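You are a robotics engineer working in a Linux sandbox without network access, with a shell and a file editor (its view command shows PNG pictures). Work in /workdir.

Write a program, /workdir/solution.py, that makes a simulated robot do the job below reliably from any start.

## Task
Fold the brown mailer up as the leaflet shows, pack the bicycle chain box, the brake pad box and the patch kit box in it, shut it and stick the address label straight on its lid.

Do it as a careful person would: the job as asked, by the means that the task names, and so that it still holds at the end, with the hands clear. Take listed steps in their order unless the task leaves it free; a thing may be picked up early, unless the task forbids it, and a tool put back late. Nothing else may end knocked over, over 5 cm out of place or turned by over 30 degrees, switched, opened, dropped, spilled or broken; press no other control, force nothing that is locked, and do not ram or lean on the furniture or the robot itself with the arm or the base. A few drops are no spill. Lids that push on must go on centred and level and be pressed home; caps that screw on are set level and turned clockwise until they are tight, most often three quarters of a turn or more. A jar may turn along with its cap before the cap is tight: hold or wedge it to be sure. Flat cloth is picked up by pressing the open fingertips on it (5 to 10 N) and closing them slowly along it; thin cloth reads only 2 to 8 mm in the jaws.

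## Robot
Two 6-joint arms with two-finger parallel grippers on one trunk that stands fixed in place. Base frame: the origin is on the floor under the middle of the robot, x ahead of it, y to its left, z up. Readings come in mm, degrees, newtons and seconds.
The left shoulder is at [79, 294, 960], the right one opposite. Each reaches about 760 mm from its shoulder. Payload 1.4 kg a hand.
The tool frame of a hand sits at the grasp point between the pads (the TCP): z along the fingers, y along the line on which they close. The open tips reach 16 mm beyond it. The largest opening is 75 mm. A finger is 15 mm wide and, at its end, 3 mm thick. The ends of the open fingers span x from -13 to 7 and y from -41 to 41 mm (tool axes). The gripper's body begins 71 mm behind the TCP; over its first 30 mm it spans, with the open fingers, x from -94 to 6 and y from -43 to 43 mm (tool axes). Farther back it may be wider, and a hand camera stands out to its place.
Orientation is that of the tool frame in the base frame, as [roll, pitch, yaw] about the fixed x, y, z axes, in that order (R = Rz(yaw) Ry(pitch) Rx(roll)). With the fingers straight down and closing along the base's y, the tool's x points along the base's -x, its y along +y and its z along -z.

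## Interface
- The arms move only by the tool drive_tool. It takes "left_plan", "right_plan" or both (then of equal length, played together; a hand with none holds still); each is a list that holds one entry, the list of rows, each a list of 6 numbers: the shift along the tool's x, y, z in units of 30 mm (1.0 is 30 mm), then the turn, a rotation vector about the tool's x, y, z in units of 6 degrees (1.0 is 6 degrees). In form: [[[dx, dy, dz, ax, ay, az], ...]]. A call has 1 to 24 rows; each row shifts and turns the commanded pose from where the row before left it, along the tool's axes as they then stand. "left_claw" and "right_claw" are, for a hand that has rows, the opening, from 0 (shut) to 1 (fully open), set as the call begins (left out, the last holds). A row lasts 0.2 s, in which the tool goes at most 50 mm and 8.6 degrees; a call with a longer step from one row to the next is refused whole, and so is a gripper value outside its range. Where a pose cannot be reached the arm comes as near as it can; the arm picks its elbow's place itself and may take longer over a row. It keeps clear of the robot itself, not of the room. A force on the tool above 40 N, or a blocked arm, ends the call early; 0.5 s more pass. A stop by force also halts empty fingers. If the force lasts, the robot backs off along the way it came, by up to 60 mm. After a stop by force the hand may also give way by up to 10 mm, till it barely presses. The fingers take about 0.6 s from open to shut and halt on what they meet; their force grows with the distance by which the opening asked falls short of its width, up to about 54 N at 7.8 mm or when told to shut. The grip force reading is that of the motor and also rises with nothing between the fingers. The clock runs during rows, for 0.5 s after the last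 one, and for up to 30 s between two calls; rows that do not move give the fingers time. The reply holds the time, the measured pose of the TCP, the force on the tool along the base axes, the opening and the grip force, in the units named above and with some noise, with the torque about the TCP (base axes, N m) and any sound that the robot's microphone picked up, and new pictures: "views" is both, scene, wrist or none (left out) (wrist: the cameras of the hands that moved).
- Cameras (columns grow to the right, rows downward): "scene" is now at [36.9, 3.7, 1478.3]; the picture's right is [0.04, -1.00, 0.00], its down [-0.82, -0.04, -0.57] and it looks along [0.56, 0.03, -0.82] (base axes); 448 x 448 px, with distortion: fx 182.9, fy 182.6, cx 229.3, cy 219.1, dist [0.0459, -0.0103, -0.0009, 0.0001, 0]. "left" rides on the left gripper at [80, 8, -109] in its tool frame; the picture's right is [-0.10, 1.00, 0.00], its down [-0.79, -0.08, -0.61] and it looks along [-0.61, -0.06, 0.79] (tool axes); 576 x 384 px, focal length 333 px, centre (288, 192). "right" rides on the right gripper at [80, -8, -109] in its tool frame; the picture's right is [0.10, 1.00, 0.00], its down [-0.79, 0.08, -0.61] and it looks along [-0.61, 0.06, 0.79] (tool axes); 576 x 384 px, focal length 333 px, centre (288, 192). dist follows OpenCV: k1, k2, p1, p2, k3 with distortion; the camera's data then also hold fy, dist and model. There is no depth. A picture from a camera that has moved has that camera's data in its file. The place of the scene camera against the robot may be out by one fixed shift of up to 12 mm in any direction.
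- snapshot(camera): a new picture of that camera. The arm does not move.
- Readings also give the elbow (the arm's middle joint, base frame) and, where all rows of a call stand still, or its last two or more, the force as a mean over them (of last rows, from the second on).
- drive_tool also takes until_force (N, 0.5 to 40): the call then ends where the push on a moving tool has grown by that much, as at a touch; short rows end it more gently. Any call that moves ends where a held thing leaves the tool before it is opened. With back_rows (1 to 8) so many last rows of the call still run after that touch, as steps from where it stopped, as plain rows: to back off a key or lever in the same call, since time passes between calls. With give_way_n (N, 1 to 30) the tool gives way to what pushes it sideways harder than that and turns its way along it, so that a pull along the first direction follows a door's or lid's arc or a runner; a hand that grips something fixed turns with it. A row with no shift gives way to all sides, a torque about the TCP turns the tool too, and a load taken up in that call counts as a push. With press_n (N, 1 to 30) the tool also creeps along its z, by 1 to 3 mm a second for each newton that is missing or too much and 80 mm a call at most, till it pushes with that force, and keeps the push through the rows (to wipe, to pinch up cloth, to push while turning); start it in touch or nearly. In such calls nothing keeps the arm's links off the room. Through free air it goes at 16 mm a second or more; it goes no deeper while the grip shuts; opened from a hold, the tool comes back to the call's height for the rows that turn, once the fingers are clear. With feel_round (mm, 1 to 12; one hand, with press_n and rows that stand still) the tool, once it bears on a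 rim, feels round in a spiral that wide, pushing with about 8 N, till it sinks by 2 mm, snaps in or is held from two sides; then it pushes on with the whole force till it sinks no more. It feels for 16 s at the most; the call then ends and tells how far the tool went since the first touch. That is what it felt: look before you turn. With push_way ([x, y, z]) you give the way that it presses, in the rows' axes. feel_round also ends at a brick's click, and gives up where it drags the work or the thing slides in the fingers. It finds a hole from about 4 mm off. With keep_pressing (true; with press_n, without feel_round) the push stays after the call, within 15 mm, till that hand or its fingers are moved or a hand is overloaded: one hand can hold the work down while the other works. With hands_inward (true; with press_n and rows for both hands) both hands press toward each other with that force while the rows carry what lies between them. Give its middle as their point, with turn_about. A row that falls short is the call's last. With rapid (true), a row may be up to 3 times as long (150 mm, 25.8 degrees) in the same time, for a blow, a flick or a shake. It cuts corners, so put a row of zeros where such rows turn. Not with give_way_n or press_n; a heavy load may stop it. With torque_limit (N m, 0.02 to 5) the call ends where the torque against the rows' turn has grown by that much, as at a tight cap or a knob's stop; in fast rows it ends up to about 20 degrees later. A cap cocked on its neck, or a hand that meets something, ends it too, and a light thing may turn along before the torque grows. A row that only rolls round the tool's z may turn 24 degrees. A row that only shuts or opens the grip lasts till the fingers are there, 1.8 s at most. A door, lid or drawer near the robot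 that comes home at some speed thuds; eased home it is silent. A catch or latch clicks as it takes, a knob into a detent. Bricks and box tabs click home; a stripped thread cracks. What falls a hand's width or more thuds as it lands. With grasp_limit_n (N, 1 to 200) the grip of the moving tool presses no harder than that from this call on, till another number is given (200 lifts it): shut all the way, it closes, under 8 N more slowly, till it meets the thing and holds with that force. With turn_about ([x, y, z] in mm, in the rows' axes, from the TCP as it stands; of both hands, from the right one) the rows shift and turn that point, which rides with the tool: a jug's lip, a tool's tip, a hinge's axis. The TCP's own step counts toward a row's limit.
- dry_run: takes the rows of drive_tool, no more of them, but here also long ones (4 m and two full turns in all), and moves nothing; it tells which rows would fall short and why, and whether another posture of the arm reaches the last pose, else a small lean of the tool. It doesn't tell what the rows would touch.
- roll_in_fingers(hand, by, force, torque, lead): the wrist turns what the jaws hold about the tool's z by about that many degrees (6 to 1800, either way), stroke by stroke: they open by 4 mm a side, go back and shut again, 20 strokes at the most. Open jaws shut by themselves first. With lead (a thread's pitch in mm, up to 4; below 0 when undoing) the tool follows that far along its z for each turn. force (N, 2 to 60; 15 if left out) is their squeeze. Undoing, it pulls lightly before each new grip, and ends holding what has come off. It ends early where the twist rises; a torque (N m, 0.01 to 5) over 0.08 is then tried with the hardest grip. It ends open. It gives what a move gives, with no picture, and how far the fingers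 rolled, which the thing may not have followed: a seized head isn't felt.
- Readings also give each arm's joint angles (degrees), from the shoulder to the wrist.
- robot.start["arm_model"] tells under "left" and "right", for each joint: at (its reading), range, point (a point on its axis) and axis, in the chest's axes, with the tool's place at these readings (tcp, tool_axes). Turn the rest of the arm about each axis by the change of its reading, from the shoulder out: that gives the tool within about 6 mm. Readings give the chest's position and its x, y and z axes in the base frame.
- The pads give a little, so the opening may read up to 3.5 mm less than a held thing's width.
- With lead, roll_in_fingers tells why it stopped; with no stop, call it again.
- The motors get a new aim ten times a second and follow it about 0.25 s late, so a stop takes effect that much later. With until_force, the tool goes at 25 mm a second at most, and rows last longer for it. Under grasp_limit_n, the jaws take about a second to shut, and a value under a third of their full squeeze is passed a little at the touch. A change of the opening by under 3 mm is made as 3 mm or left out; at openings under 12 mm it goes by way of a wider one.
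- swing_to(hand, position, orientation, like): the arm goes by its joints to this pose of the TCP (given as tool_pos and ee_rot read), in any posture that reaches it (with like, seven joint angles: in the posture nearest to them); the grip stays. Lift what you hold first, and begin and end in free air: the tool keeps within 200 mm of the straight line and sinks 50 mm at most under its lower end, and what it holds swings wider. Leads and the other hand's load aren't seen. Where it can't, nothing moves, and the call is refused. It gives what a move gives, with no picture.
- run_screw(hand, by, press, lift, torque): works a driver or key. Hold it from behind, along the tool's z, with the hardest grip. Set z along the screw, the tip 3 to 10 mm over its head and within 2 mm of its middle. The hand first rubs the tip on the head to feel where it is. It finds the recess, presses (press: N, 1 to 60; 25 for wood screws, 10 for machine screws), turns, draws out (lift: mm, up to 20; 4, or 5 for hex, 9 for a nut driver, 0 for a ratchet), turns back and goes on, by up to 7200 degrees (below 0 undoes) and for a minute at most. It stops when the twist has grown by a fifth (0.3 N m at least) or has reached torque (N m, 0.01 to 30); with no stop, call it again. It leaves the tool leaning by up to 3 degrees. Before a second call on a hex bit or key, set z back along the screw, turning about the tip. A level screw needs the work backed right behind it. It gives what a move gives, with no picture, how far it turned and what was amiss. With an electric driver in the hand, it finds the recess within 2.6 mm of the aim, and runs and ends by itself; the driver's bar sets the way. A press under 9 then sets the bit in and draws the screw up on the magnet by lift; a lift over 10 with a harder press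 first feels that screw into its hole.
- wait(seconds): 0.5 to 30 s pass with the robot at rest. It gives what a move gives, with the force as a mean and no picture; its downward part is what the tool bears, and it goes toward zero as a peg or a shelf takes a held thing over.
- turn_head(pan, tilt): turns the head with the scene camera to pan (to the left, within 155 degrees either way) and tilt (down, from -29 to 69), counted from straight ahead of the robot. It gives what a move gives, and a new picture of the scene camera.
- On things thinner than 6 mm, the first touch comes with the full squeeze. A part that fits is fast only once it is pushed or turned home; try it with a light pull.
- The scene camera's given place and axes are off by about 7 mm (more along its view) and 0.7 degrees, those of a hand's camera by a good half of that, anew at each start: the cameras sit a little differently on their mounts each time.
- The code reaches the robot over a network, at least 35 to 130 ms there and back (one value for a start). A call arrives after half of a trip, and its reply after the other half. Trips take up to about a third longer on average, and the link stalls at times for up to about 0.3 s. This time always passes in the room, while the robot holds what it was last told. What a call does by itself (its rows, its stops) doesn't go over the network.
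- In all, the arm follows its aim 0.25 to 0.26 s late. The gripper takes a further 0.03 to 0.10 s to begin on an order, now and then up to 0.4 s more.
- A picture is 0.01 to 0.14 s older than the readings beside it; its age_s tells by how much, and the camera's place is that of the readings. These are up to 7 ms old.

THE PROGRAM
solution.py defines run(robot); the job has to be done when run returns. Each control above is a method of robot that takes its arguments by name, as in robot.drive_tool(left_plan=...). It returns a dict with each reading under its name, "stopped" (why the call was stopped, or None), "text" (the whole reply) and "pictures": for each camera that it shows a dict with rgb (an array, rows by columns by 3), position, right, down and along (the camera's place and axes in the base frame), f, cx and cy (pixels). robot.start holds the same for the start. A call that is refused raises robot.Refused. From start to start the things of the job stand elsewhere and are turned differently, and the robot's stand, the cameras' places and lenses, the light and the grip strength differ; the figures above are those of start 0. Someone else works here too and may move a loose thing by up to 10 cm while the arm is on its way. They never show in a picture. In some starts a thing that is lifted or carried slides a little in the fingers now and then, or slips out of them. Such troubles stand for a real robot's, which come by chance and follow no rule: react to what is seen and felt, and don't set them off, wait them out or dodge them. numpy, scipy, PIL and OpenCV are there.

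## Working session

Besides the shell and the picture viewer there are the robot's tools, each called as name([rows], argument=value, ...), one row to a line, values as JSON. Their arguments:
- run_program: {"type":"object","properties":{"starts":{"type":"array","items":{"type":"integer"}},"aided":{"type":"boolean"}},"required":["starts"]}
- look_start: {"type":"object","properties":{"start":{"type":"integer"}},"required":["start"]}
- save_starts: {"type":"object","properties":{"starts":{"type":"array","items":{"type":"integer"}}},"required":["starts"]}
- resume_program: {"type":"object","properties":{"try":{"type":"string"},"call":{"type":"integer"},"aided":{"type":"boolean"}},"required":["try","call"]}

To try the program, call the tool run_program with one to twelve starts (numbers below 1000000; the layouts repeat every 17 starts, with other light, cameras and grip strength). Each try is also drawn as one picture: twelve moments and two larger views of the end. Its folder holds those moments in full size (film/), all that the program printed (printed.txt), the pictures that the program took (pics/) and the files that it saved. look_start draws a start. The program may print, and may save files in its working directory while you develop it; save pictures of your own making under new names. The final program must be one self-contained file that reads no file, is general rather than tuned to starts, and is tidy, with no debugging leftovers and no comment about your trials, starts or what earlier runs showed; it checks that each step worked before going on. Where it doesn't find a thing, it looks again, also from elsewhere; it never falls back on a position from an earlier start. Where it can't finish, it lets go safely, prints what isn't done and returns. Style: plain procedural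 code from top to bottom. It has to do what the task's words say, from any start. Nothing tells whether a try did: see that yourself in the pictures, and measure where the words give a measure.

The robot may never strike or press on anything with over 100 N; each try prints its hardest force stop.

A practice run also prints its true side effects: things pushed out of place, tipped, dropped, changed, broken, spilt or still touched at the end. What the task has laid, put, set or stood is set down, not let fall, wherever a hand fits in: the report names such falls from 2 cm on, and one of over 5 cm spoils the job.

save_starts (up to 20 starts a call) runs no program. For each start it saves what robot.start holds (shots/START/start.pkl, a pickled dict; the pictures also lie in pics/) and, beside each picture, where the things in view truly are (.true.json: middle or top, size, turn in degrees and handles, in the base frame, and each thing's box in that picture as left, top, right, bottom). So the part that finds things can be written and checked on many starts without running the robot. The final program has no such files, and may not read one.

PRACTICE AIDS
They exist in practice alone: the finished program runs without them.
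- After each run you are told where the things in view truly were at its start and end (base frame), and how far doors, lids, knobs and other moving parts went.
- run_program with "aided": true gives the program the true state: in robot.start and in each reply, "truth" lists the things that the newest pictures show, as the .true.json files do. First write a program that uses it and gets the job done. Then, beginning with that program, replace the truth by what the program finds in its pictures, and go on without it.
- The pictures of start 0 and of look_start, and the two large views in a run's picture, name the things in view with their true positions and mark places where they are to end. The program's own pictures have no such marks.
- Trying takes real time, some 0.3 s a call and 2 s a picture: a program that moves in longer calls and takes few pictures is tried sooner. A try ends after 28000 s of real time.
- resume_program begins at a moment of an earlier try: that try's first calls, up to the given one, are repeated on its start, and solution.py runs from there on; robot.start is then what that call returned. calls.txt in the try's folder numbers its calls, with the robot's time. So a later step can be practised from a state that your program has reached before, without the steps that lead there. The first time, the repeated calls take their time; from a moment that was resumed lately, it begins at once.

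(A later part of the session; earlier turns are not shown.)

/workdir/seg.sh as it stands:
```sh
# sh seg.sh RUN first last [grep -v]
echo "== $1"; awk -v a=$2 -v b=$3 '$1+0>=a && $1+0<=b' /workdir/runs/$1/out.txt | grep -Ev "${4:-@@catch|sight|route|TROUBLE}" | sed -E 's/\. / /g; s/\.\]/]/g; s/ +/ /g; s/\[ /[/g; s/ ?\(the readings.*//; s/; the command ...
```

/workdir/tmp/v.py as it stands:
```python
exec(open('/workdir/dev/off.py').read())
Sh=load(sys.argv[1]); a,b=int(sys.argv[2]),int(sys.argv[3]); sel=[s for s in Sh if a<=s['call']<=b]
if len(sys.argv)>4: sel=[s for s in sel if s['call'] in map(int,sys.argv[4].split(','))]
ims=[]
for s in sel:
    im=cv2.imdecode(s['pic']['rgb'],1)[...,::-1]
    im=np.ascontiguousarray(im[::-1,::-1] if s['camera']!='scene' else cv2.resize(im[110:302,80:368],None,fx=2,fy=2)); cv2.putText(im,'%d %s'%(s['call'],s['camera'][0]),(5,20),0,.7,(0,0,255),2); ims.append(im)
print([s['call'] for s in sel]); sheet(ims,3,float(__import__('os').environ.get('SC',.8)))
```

```bash
cd /workdir && cat dev/tr.py; python3 dev/tr.py 102_start300 834 848; python3 dev/tr.py 102_start305 998 1006; cat final/d_looking.py | sed -n '/^def shoot/,/^def find_mailer/p' | head -90
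```

```text
"""python3 dev/tr.py RUN first last"""
exec(open('/workdir/dev/off.py').read())
load(sys.argv[1])
for c in range(int(sys.argv[2]),int(sys.argv[3])+1):
    if c not in D['St']: continue
    state(c); r=S['read']; t=''
    for h in HANDS:
        if norm(pose_of(h)[0]-PARK[h][0])>30:
            p=aim_of(h); t+=' %s %s aim %s F%s w%.0f'%(h[0].upper(),got(h).round().astype(int),((p[0]+p[1]@TIP-spot(h,0*Z))@axes_for(h)).round().astype(int),(-np.array(r[h+'_wrist_force'])@axes_for(h)).round().astype(int),r[h+'_width'])
    print(c,' '.join(t.split()),'gap %d'%gap_between(other_arm('left'),other_arm('right')), 't%.0f'%r['time'])
834 L [86 -9 55] aim [115 -64 12] F[ 0 1 -17] w0 R [ 8 -25 84] aim [ 29 -21 62] F[-1 4 -3] w36 gap 57 t1318
835 L [86 -9 55] aim [115 -64 12] F[ -1 0 -16] w0 R [ 7 -28 78] aim [ 30 -26 57] F[ 1 4 -4] w36 gap 54 t1319
836 L [86 -9 55] aim [115 -64 12] F[ -1 0 -16] w0 R [ 7 -28 78] aim [ 30 -26 57] F[ 1 4 -4] w36 gap 54 t1319
837 L [81 -3 61] aim [81 -3 61] F[0 1 0] w0 R [ 6 -31 78] aim [ 6 -31 78] F[ 1 0 -1] w32 gap 53 t1321
838 L [ 89 -23 47] aim [115 -64 12] F[ 2 1 -17] w0 R [ 6 -31 77] aim [ 6 -31 78] F[-1 0 0] w35 gap 58 t1323
839 L [ 89 -23 47] aim [115 -64 12] F[ 2 -1 -15] w0 R [ 9 -30 75] aim [ 30 -30 53] F[ 2 3 -4] w34 gap 58 t1325
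840 L [ 89 -23 47] aim [115 -64 12] F[ 2 -1 -15] w0 R [ 9 -30 75] aim [ 30 -30 53] F[ 2 3 -4] w34 gap 58 t1325
841 L [ 84 -19 51] aim [ 84 -19 51] F[0 0 1] w0 R [ 7 -27 77] aim [ 7 -27 77] F[1 0 0] w33 gap 56 t1327
842 L [ 87 -21 47] aim [115 -64 12] F[ 3 0 -16] w0 R [ 7 -27 76] aim [ 7 -27 77] F[0 0 1] w33 gap 58 t1329
843 L [ 87 -21 47] aim [115 -64 12] F[ 3 0 -14] w0 R [ 12 -26 72] aim [ 29 -32 50] F[ 0 1 -3] w33 gap 58 t1331
844 L [ 87 -21 47] aim [115 -64 12] F[ 3 0 -14] w0 R [ 12 -27 70] aim [ 26 -39 50] F[ 0 0 -2] w33 gap 58 t1332
845 L [ 87 -21 47] aim [115 -64 12] F[ 3 0 -15] w0 R [ 11 -29 70] aim [ 22 -43 52] F[ 0 1 -2] w33 gap 57 t1333
846 L [ 87 -21 47] aim [115 -64 12] F[ 3 0 -15] w0 R [ 11 -29 70] aim [ 22 -43 52] F[ 0 1 -2] w33 gap 57 t1333
847 L [ 87 -21 47] aim [115 -64 12] F[ 3 1 -15] w0 R [ 11 -33 69] aim [ 20 -51 52] F[ 2 -2 -2] w40 gap 57 t1334
848 L [ 87 -21 47] aim [115 -64 12] F[ 2 0 -15] w0 R [ 9 -40 69] aim [ 17 -60 53] F[ 1 -2 -2] w48 gap 57 t1335
998 L [87 -7 57] aim [115 -62 12] F[ 0 1 -18] w0 R [ 7 -30 76] aim [ 24 -32 56] F[ 0 1 -3] w34 gap 57 t1548
999 L [87 -7 57] aim [115 -62 12] F[ 0 1 -18] w0 R [ 7 -30 76] aim [ 24 -32 56] F[ 0 1 -3] w34 gap 57 t1548
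1000 L [81 -2 61] aim [81 -2 61] F[1 0 0] w0 R [ 4 -31 77] aim [ 4 -31 77] F[ 1 -1 -1] w32 gap 52 t1549
1001 L [ 93 -16 48] aim [115 -62 12] F[ 1 0 -14] w0 R [ 4 -31 77] aim [ 4 -31 77] F[-1 -1 0] w32 gap 60 t1551
1002 L [ 93 -16 48] aim [115 -62 12] F[ 1 -1 -13] w0 R [ 7 -30 75] aim [ 25 -35 52] F[ 0 4 -4] w32 gap 61 t1553
1003 L [ 93 -16 48] aim [115 -62 12] F[ 1 -1 -12] w0 R [ 7 -30 75] aim [ 26 -37 49] F[ 0 1 -4] w32 gap 61 t1554
1004 L [ 93 -16 48] aim [115 -62 12] F[ 2 0 -13] w0 R [ 6 -30 75] aim [ 28 -40 46] F[ 0 2 -7] w32 gap 61 t1555
1005 L [ 93 -16 48] aim [115 -62 12] F[ 2 0 -13] w0 R [ 6 -30 75] aim [ 28 -40 46] F[ 0 2 -7] w32 gap 61 t1555
1006 L [ 93 -16 48] aim [115 -62 12] F[ 1 -1 -14] w0 R [ 8 -29 70] aim [ 29 -46 42] F[ 0 0 -6] w40 gap 60 t1556
def shoot(camera):
    picture = S['robot'].snapshot(camera=camera)['pictures'][camera]
    return dict(picture, camera=camera, arms={hand: (read_pose(hand), width_of(hand)) for hand in HANDS})
def view_of(shot):
    parts = []
    for hand, (pose, width) in shot['arms'].items():
        p, R = truly(hand, pose); parts += arm_parts(hand, (p, R), width)+[(p+S['load'][hand]@R.T, 2)]
    view = make_view(shot, *camera_pose(shot, S['error'][shot['camera']]), parts, S['casts'][shot['camera']]); ignore_floor(view, S['table'][0])
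    view['pixel'] = norm([*((420, 50) if S['place'] is None else S['place'][:2]), TABLE]-view['eye'])/view['f']
    return view
def observe(views, place, angles, place_doubt, angle_doubt, spans=(9, 6, 4, 3), least=.6):
    """Fits the mailer, starting from place and angles, and takes a good fit into the filter. Returns the share found and the samples."""
    doubt = S['doubt'].copy(); jump = place-S['place']; jump[2] = wrap(jump[2])
    doubt[PLACE, PLACE] += np.diag(np.square(place_doubt)+(norm(jump[:2]) > 8)*jump**2)
    slopes = np.zeros((20+6*len(views), 39)); slopes[:3, PLACE] = np.eye(3); noise = [1e-3]*3+[max(angle_doubt[name], .01) for name in NAMES]
    for i, view in enumerate(views):
        error = S['error'][view['camera']]; noise += [.02]*3+[.1]*3 if view['camera'] == 'scene' else [.3]*3+[.8]*3
        for j, e in enumerate(np.eye(len(error))):
            R, eye = camera_pose(view, error+.05*e); slopes[20+6*i:26+6*i, PARTS[view['camera']].start+j] = np.r_[turn_of(view['R'].T@R), eye-view['eye']]/.05
    prior = slopes@doubt@slopes.T+np.diag(np.square(noise)); rest = np.r_[[angles[name] for name in NAMES], np.zeros(6*len(views))]; mean = np.r_[place-jump, rest]
    x, covariance, share, count = fit_mailer(views, np.r_[place, rest], mean, prior, spans)
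    if share >= least:
        gain = doubt@slopes.T@np.linalg.inv(prior); change = gain@(x-mean); S['doubt'] = doubt+gain@(covariance-prior)@gain.T
        S['place'] = np.array([x[0], x[1], wrap(x[2]+90)-90]); S['angles'] = dict(zip(NAMES, x[3:20]))
        for name, part in PARTS.items(): S['error'][name] = S['error'][name]+change[part]
    return share, count
def loose_creases():
    """The creases that no locked side wall holds fast."""
    fast = [hand+' '+part for hand in S['locked'] for part in ('outer', 'top', 'inner', 'front ear', 'back ear')]
    return [name for name in NAMES if name not in fast]
def doubts(fold, tilt=0.): return {**dict.fromkeys(NAMES, 0.), **dict.fromkeys(loose_creases(), fold), 'floor': tilt}
def search_table(view):
    """The place on the whole table at which the mailer fits a view best."""
    front, right, left = S['table']; seeds = []
    def score(place): return likeness([view], place, S['angles'])
    for yaw in range(-260, 90, 20): seeds.append(max(((x, y, yaw) for x in np.arange(front+60, front+330, 45) for y in np.arange(right+200, left-150, 45)), key=score))
    return max((search_place([view], seed, S['angles'], (16, 8, 4, 2)) for seed in seeds), key=score)
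def find_mailer():
```

```bash
cd /workdir && sed -n '/^def expect/,/^def bring_to/p' final/d_looking.py | head -75; grep -n "^def " final/d_looking.py | cut -d'(' -f1 | tr '\n' ' '
```

```text
6:def forget_errors 9:def begin 15:def camera_pose 20:def shoot 23:def view_of 30:def observe 46:def loose_creases 50:def doubts 51:def search_table 57:def find_mailer 67:def viewpoint 77:def fit_camera_mount 85:def calibrate 104:def begun 110:def read_mailer 124:def overlook 128:def look 141:def sighted 147:def sight 148:def table_grid 152:def spot_thing 155:def nearer_hand 156:def keep_thing 157:def find_things 171:def look_at 
```

```bash
cd /workdir && sed -n '104,147p' final/d_looking.py; grep -n "def expect\|def release\|def bring_to" -A7 final/e_walls.py | cut -c1-260 | head -50; cat final/i_label.py
```

```text
def begun(name):
    """Whether the job has got far enough for this crease to have been folded."""
    hand, _, part = name.partition(' ')
    if part.endswith('ear'): return not blank()
    if part in ('outer', 'top', 'inner'): return not open_ears(hand)
    return name in ('floor', 'front', 'back') or len(S['packed']) == len(BOXES)
def read_mailer(views, changed):
    """Searches place and fold angles in the views, starting from what was seen last and from the changes that are expected."""
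    expected = {**S['angles'], **changed}; starts = []
    names = [name for name in loose_creases() if (name in changed or not S['held']) and (name != 'floor' or expected['floor'] > 1)]
    for angles in (expected, S['angles']):
        place = search_place(views, S['place'], angles, (2,) if S['held'] else (32, 16, 8, 4, 2)); starts.append((likeness(views, place, angles), place, angles))
    _, place, angles = max(starts, key=lambda start: start[0])
    for hand in HANDS:
        if hand+' outer' in names and begun(hand+' outer'):
            trials = [angles]+[{**angles, hand+' outer': outer, hand+' top': top, hand+' inner': inner} for outer, top, inner in WALL_STATES]
            angles = max(trials, key=lambda trial: likeness(views, place, trial)+3*(trial is angles))
    for offsets, among in ((np.arange(-120, 121, 12), list(filter(begun, names))), (np.array([-16, -8, -4, 4, 8, 16]), names)):
        angles = search_angles(views, place, angles, expected, among, offsets); place = search_place(views, place, angles, (1,) if S['held'] else (4, 2, 1))
    return observe(views, place, angles, (10, 10, 5), {**doubts(6., 6.*('floor' in names)), 'lid': 3})[0]
def overlook(hand, yaw):
    """A view of the whole mailer or, while the other hand holds it, of this hand's half."""
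    if OTHER[hand] in S['held']: return viewpoint(hand, spot(hand, (100, -5, 20)), yaw, 24, 0, 300)
    return viewpoint(hand, spot(hand, (0, 15, 40)), yaw, 12, 0, 340)
def look(expected=None, hands=HANDS):
    """Measures the mailer with the cameras of these hands; expected names the fold angles that should have changed."""
    for attempt in range(3):
        before = S['angles']; S['angles'] = {**before, **(expected or {})}; shots = []
        for hand in hands:
            for yaw in (50,) if len(hands) == 2 else (75, 10):
                travel(hand, overlook(hand, yaw-15*attempt), 0); shots.append(shoot(hand))
            park(hand)
        S['angles'] = before; aimed = S['place']; share = read_mailer([view_of(shot) for shot in shots], expected or {}); LOG('look', share)
        if share >= .6 and norm((S['place']-aimed)[:2]) < 60: return
        if share >= .6: expected = None
        elif len(hands) == 2: find_mailer()
    require(False, 'the mailer could not be measured')
def sighted(hand, shift=1.):
    """Refines from close by where the hand is against the mailer, by about shift. False if the mailer has clearly moved."""
    view = view_of(shoot(hand)); share, count = observe([view], S['place'], S['angles'], (shift, shift, shift/2), doubts(2., 2.*(S['angles']['floor'] > 1)), (int(10+2*shift), 9, 6, 4, 3), .65); LOG('sight', hand, share, count)
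    if share >= .65: return True
    better = search_place([view], S['place'], S['angles'], (24, 12, 6)); here, there = [likeness([view], place, S['angles'], False)*100/view['pixel']**2 for place in (S['place'], better)]; LOG('@@gain', hand, (there-here)/2000, norm((better-S['place'])[:2]))
    return there < here+6000 or norm((better-S['place'])[:2]) < 15
def sight(hand, shift=1.): require(sighted(hand, shift), 'the mailer is not where it was seen')
8:def expect(angles): S['angles'] = {**S['angles'], **angles}
9-def press(hand, point, R, force, tip=TIP, height=45):
10-    """Holds the mailer down at a point with the shut fingertips, as hard as the soft arm allows."""
11-    travel(hand, put(hand, point+height*Z, R, tip), 0); sight(hand); pose = put(hand, point, R, tip); force *= 128/max(128, norm(pushing(hand, pose, -force*Z, tip)[0]-pose[0]))
12-    go(hand, moved(pose, 8*Z), pose, pushing(hand, pose, -force*Z, tip), step=8, rest=1); S['held'][hand] = pose
13:def release(hand, height=50):
14-    pose = S['held'].pop(hand); go(hand, pose, moved(pose, height*Z), step=12)
15-def hold_flap(hand, force): press(hand, np.array([114, 12, 3]), facing(hand, (-.533, .308, -.788), (-.5, -.866, 0)), force, height=25)
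16-def hold_floor(hand): press(hand, np.array([23, -3, 3]), leaning(hand, 90, 35.5, 7), 22)
17-def side_hand(hand, out, near=37): return facing(hand, (-sin(out)*cos(near), sin(near), -cos(out)*cos(near)), (-sin(out)*sin(near), -cos(near), -cos(out)*sin(near)))
18-def hold_wall(hand):
19-    """Pinches a locked side wall and bears down on it."""
20-    def at(z): return put(hand, (85, 4-z/2, z), side_hand(hand, 0, 42))
--
63:def bring_to(goal, distance=14, angle=4):
64-    for _ in range(8):
65-        if not misplaced(goal, distance, angle): return
66-        if S['angles']['front'] > 60: carry(goal)
67-        else: slide(goal)
68-    require(not misplaced(goal, 2*distance, 2*angle), 'the mailer could not be moved to a place to work on it')
69-#: The front and back walls. Card springs back by two fifths, so each crease is bent far past square
70-def tip_up():
#: The label. Its near edge lies between the jaws, and it may hang down from them
LID_TOP = 55.5
ROCKING = ((10, 3), (14, 3), (18, 3), (21, 3.5), (24, 4), (26, 4.5), (26, 5))
def at_label(place, height, pitch, ahead=0.):
    """The jaws above and below the near edge of a label that lies at this place, the fingers pitched down."""
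    flat = rot_z(place[2]); fingers = flat@[0, cos(pitch), -sin(pitch)]; R = np.array([flat[:, 0], cross(fingers, flat[:, 0]), fingers]).T
    return with_tip(np.array([place[0], place[1], height])+(ahead-17)*flat[:, 1], R)
def label_goal(): return np.array([*spot('right', (20, 1.5, 0))[:2], S['place'][2]])
def rock_loose(hand):
    """Rocks the pinched label from side to side under a light upward pull. Returns whether the hand has risen with it."""
    tip = tip_of(hand); R = pose_of(hand)[1]; axis = unit(cross(Z, R[:, 0]))
    for a, pull in ROCKING:
        for rolled in (turn(axis*a)@R, turn(-axis*a)@R):
            aim = pushing(hand, with_tip(tip, rolled), pull*Z); go(hand, aim, step=5, twist=4, rest=2, claw=0, grasp_limit_n=200)
            risen = tip_of(hand)[2]-tip[2]; asked = (aim[0]+aim[1]@TIP-tip)[2]; LOG('@@rock', hand, a, risen, asked)
            if risen > max(13, asked-14): return True
    go(hand, with_tip(tip, R), step=5, twist=4, rest=2)
    return False
def take_label():
    """Pinches the label where it juts from its dispenser and takes it off. Returns the fingers' pitch."""
    hand = 'right'; place = look_at(hand, 'label'); blocks = room_blocks()+mailer_blocks()
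    def room(pitch): return min(min(reach(hand, pose), distance_to(blocks, *beads(hand, pose, 34))/2) for pose in (at_label(place, LABEL_HEIGHT, pitch, ahead) for ahead in (0, -35)))
    pitch = max((28, 34, 40, 46, 52), key=lambda pitch: min(room(pitch), 6)); ready = at_label(place, LABEL_HEIGHT, pitch, -35); pose = at_label(place, LABEL_HEIGHT, pitch); LOG('pitch', pitch, room(pitch))
    travel(hand, moved(ready, 25*Z), 36); go(hand, ready); settle(hand, ready); LOG('@ready', hand); go(hand, moved(pose, sag(hand)), step=10, rest=1); settle(hand, pose)
    grip(hand, 0, 6, grasp_limit_n=20); LOG('@pinched', hand)
    require(rock_loose(hand), 'the label did not come off its dispenser')
    go(hand, moved(pose, 40*Z), moved(pose, 60*Z), step=10); LOG('@taken', hand)
    return pitch
def see_label(pivot, hangs):
    """Measures the label over the lid with the left camera, trying these angles by which it may hang down from the pivot.

    Returns the share of its outline found, the place that it would have if it were level, and the angle."""
    sight('left'); view = view_of(shoot('left')); fits = []
    def contrast(inner, outer): return ((sample(view['shade'], inner)-sample(view['shade'], outer))/.5+(sample(view['brown'], outer)-sample(view['brown'], inner))/.2).clip(-1, 1)
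    for hang in hangs:
        T = turn(way('right', X)*hang); level = dict(view, R=T@view['R'], eye=pivot+T@(view['eye']-pivot))
        place, share = fit_block(level, label_goal(), LABEL_SIZE, pivot[2], contrast); place[2] = S['place'][2]+wrap(place[2]-S['place'][2], 180); fits.append((share, *place, hang))
    fits = np.array(fits); weights = np.exp((fits[:, 0]-fits[:, 0].max())/.02); mean = weights@fits/weights.sum(); LOG('label', fits[:, 0].max(), mean[1:4]-label_goal(), mean[4])
    return fits[:, 0].max(), mean[1:4], mean[4]
def square_label(pitch):
    """Holds the label over its place on the lid and turns it until it is straight. Returns the angle by which it hangs."""
    hand = 'right'; pose = at_label(label_goal(), TABLE+LID_TOP+38, pitch); travel(hand, moved(pose, 20*Z))
    for _ in range(4):
        go(hand, moved(pose, sag(hand)), step=10, rest=1); settle(hand, pose); share, seen, hang = see_label(tip_of(hand), np.arange(-20, 46, 5)); goal = label_goal()
        require(share > .52, 'the label is not between the fingers')
        if abs(goal[2]-seen[2]) < 1 and norm((goal-seen)[:2]) < 3: break
        p, R = pose_of(hand); T = rot_z(goal[2]-seen[2]); pose = (goal*[1, 1, 0]+T@(p-seen*[1, 1, 0]), T@R)
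    return hang
def lay_label(hang):
    """Lowers the label, far edge first. The left hand presses it on while the right one slips out from under it."""
    hand = 'right'; aim = aim_of(hand); onward = way(hand, Y); floor = TABLE+LID_TOP-tip_of(hand)[2]-.4*sag(hand)[2]
    go(hand, *[moved(aim, 47*(1-cos(a))*onward+(floor+47*sin(a))*Z) for a in np.linspace(max(hang, 7), 7, 4)], step=4, rest=1); LOG('@laid', hand)
    press('left', np.array([-12, 15, LID_TOP]), leaning('left', 60, 35, 0), 12); relax(hand); grip(hand, 8, 3); pose = moved(pose_of(hand), 2*Z)
    track(hand, *[moved(pose, -back*onward) for back in (8, 16, 24, 30)], step=4, rest=1, limit=6); LOG('@slipped', hand)
    go(hand, moved(aim_of(hand), 50*Z)); park(hand); release('left', 30)
def smooth_label(place):
    """Strokes the label down from its middle outward while the left hand holds the lid."""
    hand = 'right'; R = leaning(hand, 0, 30, 0); middle = np.array([place[0], place[1], TABLE+LID_TOP])
    def on_label(x, y, z=0.): return with_tip(middle+rot_z(place[2])@[x+3, y, z], R)
    press('left', np.array([55, 0, LID_TOP]), leaning('left', 0, 35, 0), 14); travel(hand, on_label(0, 0, 30), 0); go(hand, on_label(0, 0, 12)); settle(hand, on_label(0, 0, 12))
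    for lines in ((0, -12, -24), (12, 24)):
        corners = [np.array([0, lines[0], 0])]+[np.array([x*(-1)**i, y, 0]) for i, y in enumerate(lines) for x in (-39, 39)]; path = [on_label(*corners[0]), pushing(hand, on_label(*corners[0]), -5*Z)]
        for a, b in zip(corners, corners[1:]): path += [pushing(hand, on_label(*point), rot_z(place[2])@(2*unit(b-a))-5*Z) for point in (a, b)]
        go(hand, *path, path[-1], on_label(*corners[-1]), on_label(*corners[-1]+14*Z), step=7); LOG('@smoothed', hand); go(hand, on_label(0, 12, 14))
    park(hand); release('left', 30)
def watch_lid(): travel('left', viewpoint('left', spot('right', (20, 0, 80)), 75, 15, 0, 260), 0)
def label_on_lid():
    """The place of the label on the lid, or None."""
    watch_lid(); share, place, _ = see_label(spot('right', LID_TOP*Z), [0])
    return place if share > .6 else None
def stick_label():
    place = label_on_lid()
    if place is None:
        park('left'); pitch = take_label(); park('right'); watch_lid(); lay_label(square_label(min(pitch, 36))); place = label_on_lid()
    require(place is not None, 'the label is not on the lid')
    smooth_label(place); place = label_on_lid(); park('left')
    require(place is not None, 'the label did not stay on the lid')
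    S['labelled'] = True; S['askew'] = abs(place[2]-S['place'][2])
```

```bash
cd /workdir && W=150 sh seg.sh 102_start302 868 985 'route|sight'; W=150 sh seg.sh 102_start307 990 1057 'route|sight'; W=130 sh seg.sh 102_start309 979 1080 'route|sight';  W=130 sh seg.sh 102_start310 963 1070 'route|sight'
```

```text
== 102_start302
869 @shut r [4 -56 62] [-2 0 -9] w72 tf=58 B[-6 3 -4] t0
881 look 0.95 at [395 92 -99] err [-2.8 0.1 0.2] lwt-6 liw+7 | fw=90 bw~89 l=42 tf=46 lfe=89 lbe=89 llw=98 low=90 lwt=95 liw=85 rfe=89 rbe=89 rlw=97 r
881 STEP shutting the lid 
883 @@gain l [51 -61 79] [-1 2 -3] w30 7.3 38.4 
883 TROUBLE the mailer is not where it was seen 
893 look 0.93 at [422 60 -95] err [-3.1 0.6 0.1] l+74 tf+13 llw+7 lwt-6 liw+7 | fw=90 bw~91 l=46 tf=46 lfe=89 lbe=89 llw=98 low=90 lwt=95 liw=85 rfe=8
893 STEP sticking the label on 
895 @@gain l [35 -31 170] [-1 1 0] w0 0.04 6.0 
896 label 0.03 [26.8 -28.4 -70.5] 0.00 
899 look at label [527.4 -207.6 124.7] 0.92 err [-4.6 -1.6 0.7]
899 pitch 28 14.4 
903 @ready r [291 88 75] [-2 -1 1] w36 B[0 0 0] t0
909 @pinched r [268 115 78] [-1 1 -1] w0 B[0 0 0] t0
910 @@rock r [269 115 80] [2 -2 10] w0 10 2.0 30.3 
911 @@rock r [267 114 80] [-0 -2 -1] w1 10 1.9 32.4 
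912 @@rock r [272 118 82] [-0 2 5] w0 14 4.0 29.7 
913 @@rock r [265 125 107] [-0 0 -1] w0 14 29.3 32.7 
915 @taken r [269 113 131] [0 0 1] w0 B[0 0 0] t0
922 @@gain l [37 -31 172] [-1 0 -0] w0 2.1 24.7 
923 label 0.71 [4.2 -0.6 1.6] 15.5 
928 @@gain l [37 -31 172] [-1 1 0] w0 2.0 24.7 
929 label 0.71 [0.7 -0.5 1.2] 14.8 
932 @@gain l [36 -31 172] [-1 2 -0] w0 2.2 24.0 
933 label 0.71 [-0.7 0.4 -1.5] 16.2 
938 @@gain l [36 -31 172] [-1 1 1] w0 1.8 24.7 
939 label 0.70 [-0.6 0.8 0.8] 17.7 
941 @laid r [17 -18 70] [0 1 -2] w0 l=84 B[23 7 9] t0
943 @@gain l [-9 10 92] [1 -4 -0] w0 4.8 24.7 
943 TROUBLE the mailer is not where it was seen 
957 look 0.06 at [422 60 -95] err [80.9 107.6 -111.9] l+131 tf+13 llw+7 | fw~90 bw=88 l=-12 tf=46 lfe~89 lbe=89 llw=98 low~90 lwt~94 liw~85 rfe=89 rbe
958 found [432 455 -160] [298 -346 604] 0.00 at [432 455 -160] err [164 733 -161] l+123 tf+13 llw+6 lwt-5
961 found [419 543 -260] [298 -346 604] 0.00 at [419 543 -260] err [151 821 99] l+123 tf+13 llw+6 lwt-5
962 !! row 1 (row 1: joint 4 at its end (1 is at the shoulder); short by 8.0 mm and 0.0 degrees)
962 TROUBLE recovering an arm fell short of its pose 
963 resync left [0.3 -2.1 -4 ] 
970 !! m can: row 10 (row 10: the arm would meet the other arm; short by 25.0 mm and 2.0 degrees)
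970 TROUBLE recovering an arm fell short of its pose 
973 !! arm can: row 1 (row 1: the arm would meet the other arm; short by 6.0 mm and 0.0 degrees)
974 resync right [-13.3 -23.1 40 ] 
980 !! m can: row 10 (row 10: the arm would meet the other arm; short by 30.0 mm and 2.0 degrees)
980 TROUBLE recovering an arm fell short of its pose 
980 GAVE UP an arm fell short of its pose 
983 !! arm can: row 1 (row 1: the arm would meet the other arm; short by 6.0 mm and 0.0 degrees)
984 resync right [-16.7 -24.7 38.1] 
== 102_start307
991 look 0.96 at [405 82 -93] err [-4 1.7 0.6] l+6 tf+7 llw+11 lwt-6 liw+7 rlw+9 | fw=89 bw=91 l=91 tf=88 lfe=89 lbe=89 llw=93 low=90 lwt=95 liw=85 rf
991 STEP sticking the label on 
994 label 0.35 [-19.6 -15.1 -0.2] 0.00 
997 look at label [414.7 -373.3 89.3] 0.88 err [-4.3 -6.3 0.3]
997 pitch 46 8.2 
1003 @ready r [456 -13 74] [-0 -1 -2] w36 B[1 -1 0] t0
1009 @pinched r [455 24 81] [0 2 -2] w0 B[1 -1 0] t0
1010 @@rock r [454 24 84] [0 -6 9] w2 10 2.6 22.7 
1011 @@rock r [453 22 84] [-0 -0 3] w2 10 2.9 22.6 
1012 @@rock r [453 23 84] [0 -2 4] w2 14 3.6 22.4 
1013 @@rock r [454 22 84] [-0 1 2] w3 14 3.3 22.2 
1014 @@rock r [454 22 85] [1 -1 5] w3 18 3.9 22.0 
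1015 @@rock r [454 21 84] [0 1 1] w4 18 3.2 21.6 
1016 @@rock r [454 22 86] [1 -1 5] w3 21 4.8 24.6 
1017 @@rock r [455 20 84] [1 -0 3] w3 21 3.5 24.1 
1018 @@rock r [458 23 86] [2 -2 7] w3 24 4.7 27.0 
1019 @@rock r [460 30 103] [-1 0 1] w0 24 22.1 26.5 
1021 @taken r [458 17 136] [0 -0 2] w0 B[1 -1 0] t0
1030 label 0.68 [3.6 11.7 16.2] 30.0 
1036 label 0.53 [10.6 -10.1 4.2] 35.2 
1041 label 0.44 [-19 17.6 -3.2] 14.8 
1041 TROUBLE the label is not between the fingers 
1048 !! m can: row 16 (row 16: the arm would meet the other arm; short by 11.0 mm and 0.0 degrees)
1048 TROUBLE recovering an arm fell short of its pose 
1051 !! m can: row 12 (row 12: the arm would meet the other arm; short by 11.0 mm and 0.0 degrees)
1051 TROUBLE recovering an arm fell short of its pose 
1054 !! rm can: row 12 (row 12: the arm would meet the other arm; short by 8.0 mm and 0.0 degrees)
1054 TROUBLE recovering an arm fell short of its pose 
1054 GAVE UP an arm fell short of its pose 
1055 !! arm can: row 1 (row 1: the arm would meet the other arm; short by 7.0 mm and 1.0 degrees)
1057 !! m can: row 12 (row 12: the arm would meet the other arm; short by 11.0 mm and 0.0 degrees)
== 102_start309
980 look 0.96 at [407 73 -99] err [-2.4 0.1 -0.5] llw+4 lwt-6 liw+7 rlw+35 | fw=89 bw=91 l=91 tf=88 lfe=89 lbe=89 llw=96 low=90 lw
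980 STEP sticking the label on 
983 label 0.29 [-12.5 -11 90 ] 0.00 
986 look at label [662.9 -161.7 99 ] 0.90 err [-6.1 -3.7 1 ]
986 pitch 28 28.9 
990 @ready r [211 238 76] [1 -2 -2] w36 B[0 -1 0] t0
996 @pinched r [200 273 77] [1 -0 0] w0 B[0 -1 0] t0
997 @@rock r [200 275 80] [1 -3 4] w2 10 2.2 39.6 
998 @@rock r [199 273 79] [-1 3 1] w1 10 1.6 37.8 
999 @@rock r [201 275 80] [2 -3 0] w1 14 2.2 39.9 
1000 @@rock r [198 273 79] [-1 3 -0] w2 14 1.5 37.4 
1001 @@rock r [200 275 79] [1 -0 -1] w2 18 1.9 40.2 
1002 @@rock r [199 273 79] [-2 5 0] w3 18 1.1 37.0 
1003 @@rock r [202 276 81] [1 -1 2] w2 21 3.7 46.2 
1004 @@rock r [199 273 79] [-1 2 2] w4 21 1.6 41.9 
1005 @@rock r [204 277 83] [1 0 3] w3 24 5.5 52.3 
1006 @@rock r [199 273 79] [-1 4 3] w5 24 2.0 46.7 
1007 @@rock r [205 278 82] [0 1 4] w4 26 4.8 58.4 
1008 @@rock r [199 273 81] [-1 3 3] w5 26 3.0 51.6 
1009 @@rock r [204 277 83] [1 1 4] w4 26 5.2 64.4 
1010 @@rock r [200 274 80] [-2 5 2] w5 26 2.5 56.7 
1011 TROUBLE the label did not come off its dispenser 
1021 look 0.96 at [407 73 -99] err [-2.2 0 -0.6] llw+4 lwt-6 liw+7 rlw+35 | fw=89 bw=91 l=91 tf=88 lfe=89 lbe=89 llw=96 low=90 lwt
1021 STEP sticking the label on 
1024 label 0.29 [-12 -5.1 89.1] 0.00 
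1027 look at label [756.7 4 24 ] 0.31 err [180.7 178 11 ]
1029 look at label [624.7 -284.5 104.6] 0.32 err [57.7 -57.5 67.6]
1065 look at label [783.4 -295.7 0.1] 0.44 err [70.4 -44.7 -3.9]
1067 look at label [683.8 -404.8 49.3] 0.42 err [-12.2 -174.8 55.3]
1069 look at label [837 -311.2 90.4] 0.45 err [150 -26.2 77.4]
1069 TROUBLE the label could not be measured 
1079 look 0.96 at [407 73 -99] err [-2.2 -0.1 -0.6] llw+4 lwt-6 liw+7 rlw+34 | fw=89 bw=91 l=91 tf=88 lfe=89 lbe~89 llw=96 low=90 
1079 STEP sticking the label on 
== 102_start310
964 look 0.97 at [411 75 -90] err [-3.4 1.7 -0.1] llw+9 lwt-6 liw+6 rlw+7 | fw=89 bw=91 l=92 tf=88 lfe=89 lbe=89 llw=96 low=90 lwt
964 STEP sticking the label on 
967 label 0.37 [-18.2 -16 -0.3] 0.00 
970 look at label [575.6 -228.5 68.6] 0.89 err [-3.4 -0.5 0.6]
970 pitch 28 28.9 
975 @ready r [284 118 75] [-0 1 -0] w36 B[1 0 0] t0
981 @pinched r [298 151 79] [-2 2 -1] w0 B[1 0 0] t0
982 @@rock r [300 160 102] [1 -1 1] w0 10 23.3 25.6 
984 @taken r [302 147 132] [0 0 0] w0 B[1 0 0] t0
993 label 0.74 [0.5 -0.7 -4.2] 17.8 
999 label 0.77 [-1.4 0.5 -0.2] 15.2 
1001 @laid r [21 -16 65] [-1 0 -0] w0 B[1 1 0] t0
1011 @slipped r [23 -47 65] [2 -0 0] w8 B[1 1 0] t0
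1017 label 0.91 [-0.6 -3.2 0.2] 0.00 
1028 !! at 40 N
1028 TROUBLE the arm was stopped: stopped in row 4 (right hand): the force on the tool passed its limit at 40 N
1042 look 0.96 at [411 71 -90] err [-3.4 1 -0.4] llw+10 lwt-6 liw+6 rlw+7 | fw=89 bw=91 l=92 tf=88 lfe=89 lbe=89 llw=96 low=90 lwt
1042 STEP sticking the label on 
1045 label 0.92 [-2.2 -3.2 0.6] 0.00 
1058 @smoothed r [68 -28 60] [0 -0 1] w0 B[1 -2 0] t0
1063 @smoothed r [-7 26 66] [-3 4 0] w0 B[1 -2 0] t0
1069 label 0.90 [-1.1 -4.2 0.7] 0.00 
```

```bash
cd /workdir && python3 tmp/v.py 102_start307 997 1042; cp tmp/a.png tmp/b.png; python3 tmp/v.py 102_start309 985 1030
```

```text
[997, 1003, 1009, 1021, 1029, 1030, 1035, 1036, 1040, 1041]
[986, 990, 996, 1017, 1020, 1023, 1024, 1027, 1029]
```

View /workdir/tmp/b.png

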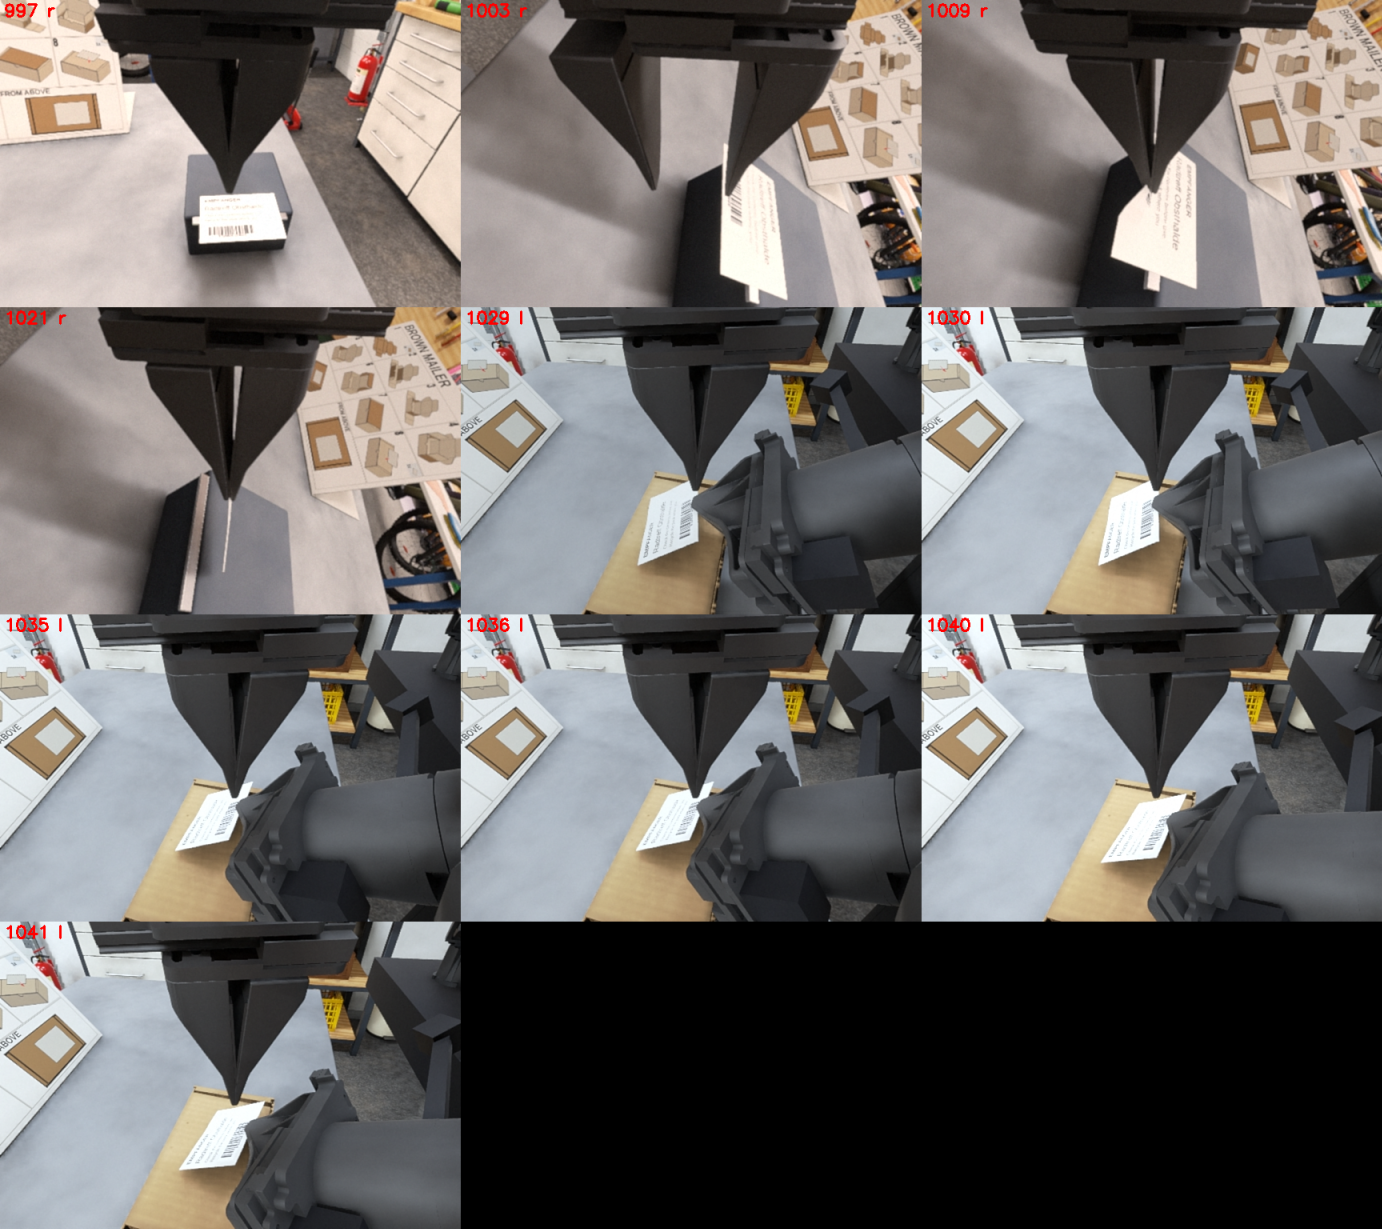

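View /workdir/tmp/a.png

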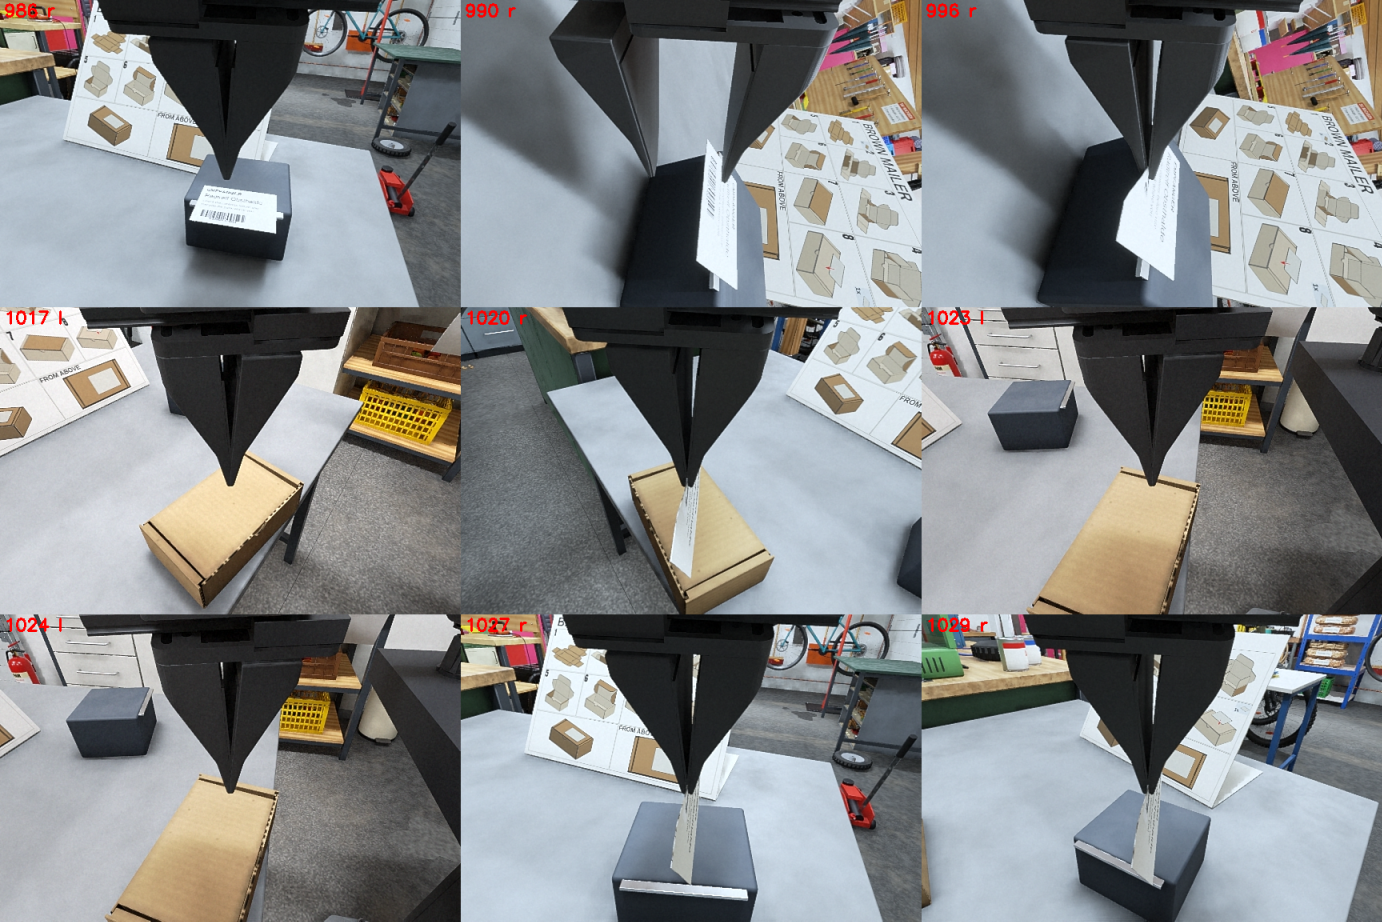

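```bash
cd /workdir && W=150 sh seg.sh 102_start325 700 760 'route'; W=150 sh seg.sh 102_start305 575 700 'route|sight|@wing'; sed -n 18,62p final/e_walls.py
```

```text
== 102_start325
700 extent brake pad box 154 [-24 -32] [0 22.9] 
707 look 0.96 at [392 60 -94] err [-5.5 -0.2 -0.2] | fw=89 bw=89 lfe=89 lbe=89 low=90 lwt=87 liw=93 rfe=89 rbe=89 row=90 rwt=86 riw=93
707 STEP packing the patch kit box 
709 look at patch kit box [443.6 -445 -0.2] 0.83 err [-9.4 -8 -0.2]
711 look at patch kit box [439.3 -444.8 0.1] 0.62 err [-13.7 -7.8 0.1]
716 picked patch kit box 37.1 [-1.1 -0.9 -0.6] 
723 sight right 0.77 88 at [392 59 -94] err [-4.9 -1.2 -0.4] 
725 @down r [29 2 35] [-0 2 -5] w37 B[-1 1 0] t0
730 extent patch kit box 91 [15.8 -30 ] [36 26.2] 
737 look 0.95 at [392 60 -94] err [-5.5 -0.3 -0.1] | fw=89 bw=89 lfe=89 lbe=89 low=90 lwt=87 liw=93 rfe=89 rbe=89 row=90 rwt=86 riw=93
737 STEP folding the right wing 
739 sight left 0.67 99 at [391 61 -94] err [-5.8 0.6 -0.3] 
746 !! can: row 11 (row 11: the arm would meet the robot's body; short by 9.0 mm and 2.0 degrees)
746 TROUBLE an arm fell short of its pose 
749 !! can: row 1 (row 1: the arm would meet the robot's body; short by 10.0 mm and 0.0 degrees)
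749 TROUBLE recovering an arm fell short of its pose 
752 !! can: row 1 (row 1: the arm would meet the robot's body; short by 10.0 mm and 0.0 degrees)
752 TROUBLE recovering an arm fell short of its pose 
755 !! m can: row 1 (row 1: the arm would meet the robot's body; short by 9.0 mm and 0.0 degrees)
755 TROUBLE recovering an arm fell short of its pose 
755 GAVE UP an arm fell short of its pose 
758 !! can: row 1 (row 1: the arm would meet the robot's body; short by 10.0 mm and 0.0 degrees)
== 102_start305
578 extent bicycle chain box 274 [-46 10] [44 34] 
585 look 0.98 at [393 95 -96] err [6.4 2.3 0.1] | fw=89 bw=89 lfe=89 lbe=89 low=90 lwt=85 liw=94 rfe=89 rbe=89 row=90 rwt=85 riw=94
585 STEP packing the brake pad box 
587 look at brake pad box [556.6 374.4 95.1] 0.89 err [5.6 6.4 0.1]
589 look at brake pad box [552.2 365.1 -86.4] 0.19 err [-66.8 0.1 0.6]
589 TROUBLE the brake pad box is not where it was seen 
598 look 0.96 at [394 96 -96] err [6.7 2.6 0.1] | fw=89 bw=89 lfe=89 lbe=89 low=90 lwt=85 liw=94 rfe=89 rbe=89 row=90 rwt=85 riw=94
598 STEP packing the brake pad box 
600 look at brake pad box [579.1 392.9 139.1] 0.18 err [-39.9 27.9 46.1]
602 look at brake pad box [624.4 372.4 92.7] 0.63 err [5.4 7.4 -0.3]
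606 look at brake pad box [625.2 372.8 93.5] 0.86 err [6.2 7.8 0.5]
606 pull brake pad box [625.2 372.8 -86.5] 
614 STEP packing the brake pad box 
616 look at brake pad box [538.8 359.3 93.1] 0.88 err [4.8 7.3 0.1]
618 look at brake pad box [538.6 361.5 -86.9] 0.94 err [4.6 9.5 0.1]
624 picked brake pad box 41.1 [0.5 -0.5 -1.7] 
633 @down l [27 4 33] [0 -0 0] w41 B[0 0 0] t0
638 extent brake pad box 205 [-30 -36] [-6 30] 
645 look 0.97 at [393 95 -96] err [6.1 2.2 0.1] | fw=89 bw=89 lfe~89 lbe~89 low=90 lwt=85 liw=94 rfe~89 rbe~89 row=90 rwt=85 riw=94
645 STEP packing the patch kit box 
647 look at patch kit box [377.9 -260.5 180 ] 0.68 err [7.9 -0.5 1 ]
649 look at patch kit box [369.5 -260.4 -0.4] 0.80 err [-0.5 -0.4 0.6]
655 picked patch kit box 37.1 [0.7 0.2 1.8] 
664 @down r [27 5 37] [-0 0 -0] w37 B[0 1 0] t0
669 extent patch kit box 129 [10 -28] [30 46] 
676 look 0.96 at [393 95 -96] err [6 2.2 0.1] | fw=89 bw=89 lfe~89 lbe~89 low=90 lwt=85 liw=94 rfe~89 rbe~89 row=90 rwt=85 riw=94
676 STEP folding the right wing 
685 !! can: row 11 (row 11: the arm would meet the robot's body; short by 8.0 mm and 1.0 degrees)
685 TROUBLE an arm fell short of its pose 
687 !! at 40 N
687 TROUBLE recovering the arm was stopped: stopped in row 2 (left hand): the force on the tool passed its limit at 40 N
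691 resync left [2.6 1.4 -0.1] 
698 look 0.97 at [377 99 -87] err [6.1 3.5 0.5] | fw=89 bw=89 lfe~89 lbe~89 low=90 lwt=85 liw=94 rfe~89 rbe~89 row=90 rwt=85 riw=94
698 STEP folding the right wing 
def hold_wall(hand):
    """Pinches a locked side wall and bears down on it."""
    def at(z): return put(hand, (85, 4-z/2, z), side_hand(hand, 0, 42))
    travel(hand, at(85), 34); sight(hand); go(hand, at(70)); settle(hand, at(70)); go(hand, at(38), step=10, rest=1); grip(hand, 0, 5, grasp_limit_n=30)
    require(3 < width_of(hand) < 14, 'the side wall is not between the fingers')
    S['held'][hand] = pose_of(hand); go(hand, pushing(hand, pose_of(hand), -14*Z), step=8, rest=1); LOG('@wall', hand)
def leave_wall(hand):
    S['held'].pop(hand); relax(hand); grip(hand, 30, 3); withdraw(hand, 60); park(hand)
def slide(goal, force=8.):
    """Drags the mailer toward a place, at most 35 degrees round, with a fingertip of each hand."""
    start = S['place']; change = (goal-start)*1.12; change[2] = np.clip(wrap(goal[2]-start[2])*1.12, -35, 35); change[:2] *= min(1, 150/(norm(change[:2])+1))
    midway = rot_z(-start[2]-change[2]/2); across = midway@-Y; across *= min(105, 72/(abs(across[1])+1e-9)); ahead = 18*midway@X
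    if S['angles']['back'] > 20: across, ahead = 125*X, 0*X
    def touch(hand, share, R):
        place = start+change*share
        return with_tip(np.array([*place[:2], TABLE+CARD])+rot_z(place[2])@(ahead-SIDE[hand]*across), R)
    def room(turned):
        rooms = [7]
        for share in (0, .5, 1):
            poses = {hand: touch(hand, share, R) for hand, R in turned.items()}; arms = [beads(hand, moved(pose, 30*Z), 0) for hand, pose in poses.items()]
            rooms += [reach(hand, pose) for hand, pose in poses.items()]+[distance_to(blocks, *arm)/4 for arm in arms]+[gap_between(*arms)/3]
        return min(rooms+[distance_to(raised, *beads(hand, touch(hand, 0, R), 0))/2 for hand, R in turned.items() if raised])
    raised = [panel for panel in mailer_blocks() if panel[1][2] > TABLE+12]; blocks = fixed_blocks()+box_blocks(); leans = ((0, 15, 90), (0, 25, 90), (12, 25, 60), (12, 15, 60), (20, 30, 60), (20, 12, 30), (0, 35, 90))
    turned = max(({hand: turn([-SIDE[hand]*out, -near, 0])@rot_z(-SIDE[hand]*yaw)@DOWN for hand in HANDS} for near, out, yaw in leans), key=room)
    for hand, R in turned.items(): travel(hand, moved(touch(hand, 0, R), 45*Z), 0)
    sight('left'); count = int((norm(change[:2])+2.2*abs(change[2]))/10)+2; paths = {}
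    for hand, R in turned.items():
        def dragging(share, pull):
            onward = touch(hand, share+.5, R)[0]-touch(hand, share-.5, R)[0]
            return pushing(hand, touch(hand, share, R), force*(.55*pull*unit(onward)*min(1, norm(onward)/10)-Z))
        poses = [moved(touch(hand, 0, R), z*Z) for z in (35, 25, 16, 8, 0)]+[dragging(0, 0)]*3+[dragging(share, 1) for share in np.linspace(0, 1, count)]
        poses += [dragging(1, 1), dragging(1, 0)]+[moved(touch(hand, 1, R), z*Z) for z in (0, 10, 25, 45)]
        rows = [reading_for(hand, pose) for pose in poses]; paths[hand] = [row for a, b in zip([S['command'][hand]]+rows, rows) for row in (between(a, b, .5), b)]
    drive(paths); S['place'] = start+change/1.12; park(*HANDS); look()
def carry(goal):
    """Takes the front wall between the fingers and moves the mailer to a place."""
    def holding(hand, slant, share):
        pose = on_wall(hand, 'front', min(S['angles']['front'], 90), 25, 38, slant); middle = spot(hand, 0*Z); change = (goal-S['place'])*share; T = rot_z(change[2])
        return middle+change*[1, 1, 0]+T@(pose[0]-middle), T@pose[1]
    def room(option): return min(8, *[reach(option[0], holding(*option, share)) for share in (0, 1)], distance_to(surroundings(), *beads(option[0], holding(*option, 0), 30)))
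    hand, slant = max([(hand, slant) for slant in (35, 20, 50) for hand in HANDS], key=room)
    travel(hand, backed(holding(hand, slant, 0), 45), 30); sight(hand); go(hand, holding(hand, slant, 0), step=12); settle(hand, holding(hand, slant, 0)); grip(hand, 0, 5, grasp_limit_n=20)
    go(hand, *[moved(holding(hand, slant, share), sag(hand)) for share in (.25, .5, .75, 1)], step=10, twist=3, rest=1); settle(hand, holding(hand, slant, 1))
    S['place'] = goal; relax(hand); grip(hand, 30, 3); withdraw(hand, 50); park(hand); look()
def misplaced(goal, distance=14, angle=4): return norm((S['place']-goal)[:2]) > distance or abs(wrap(S['place'][2]-goal[2])) > angle
```

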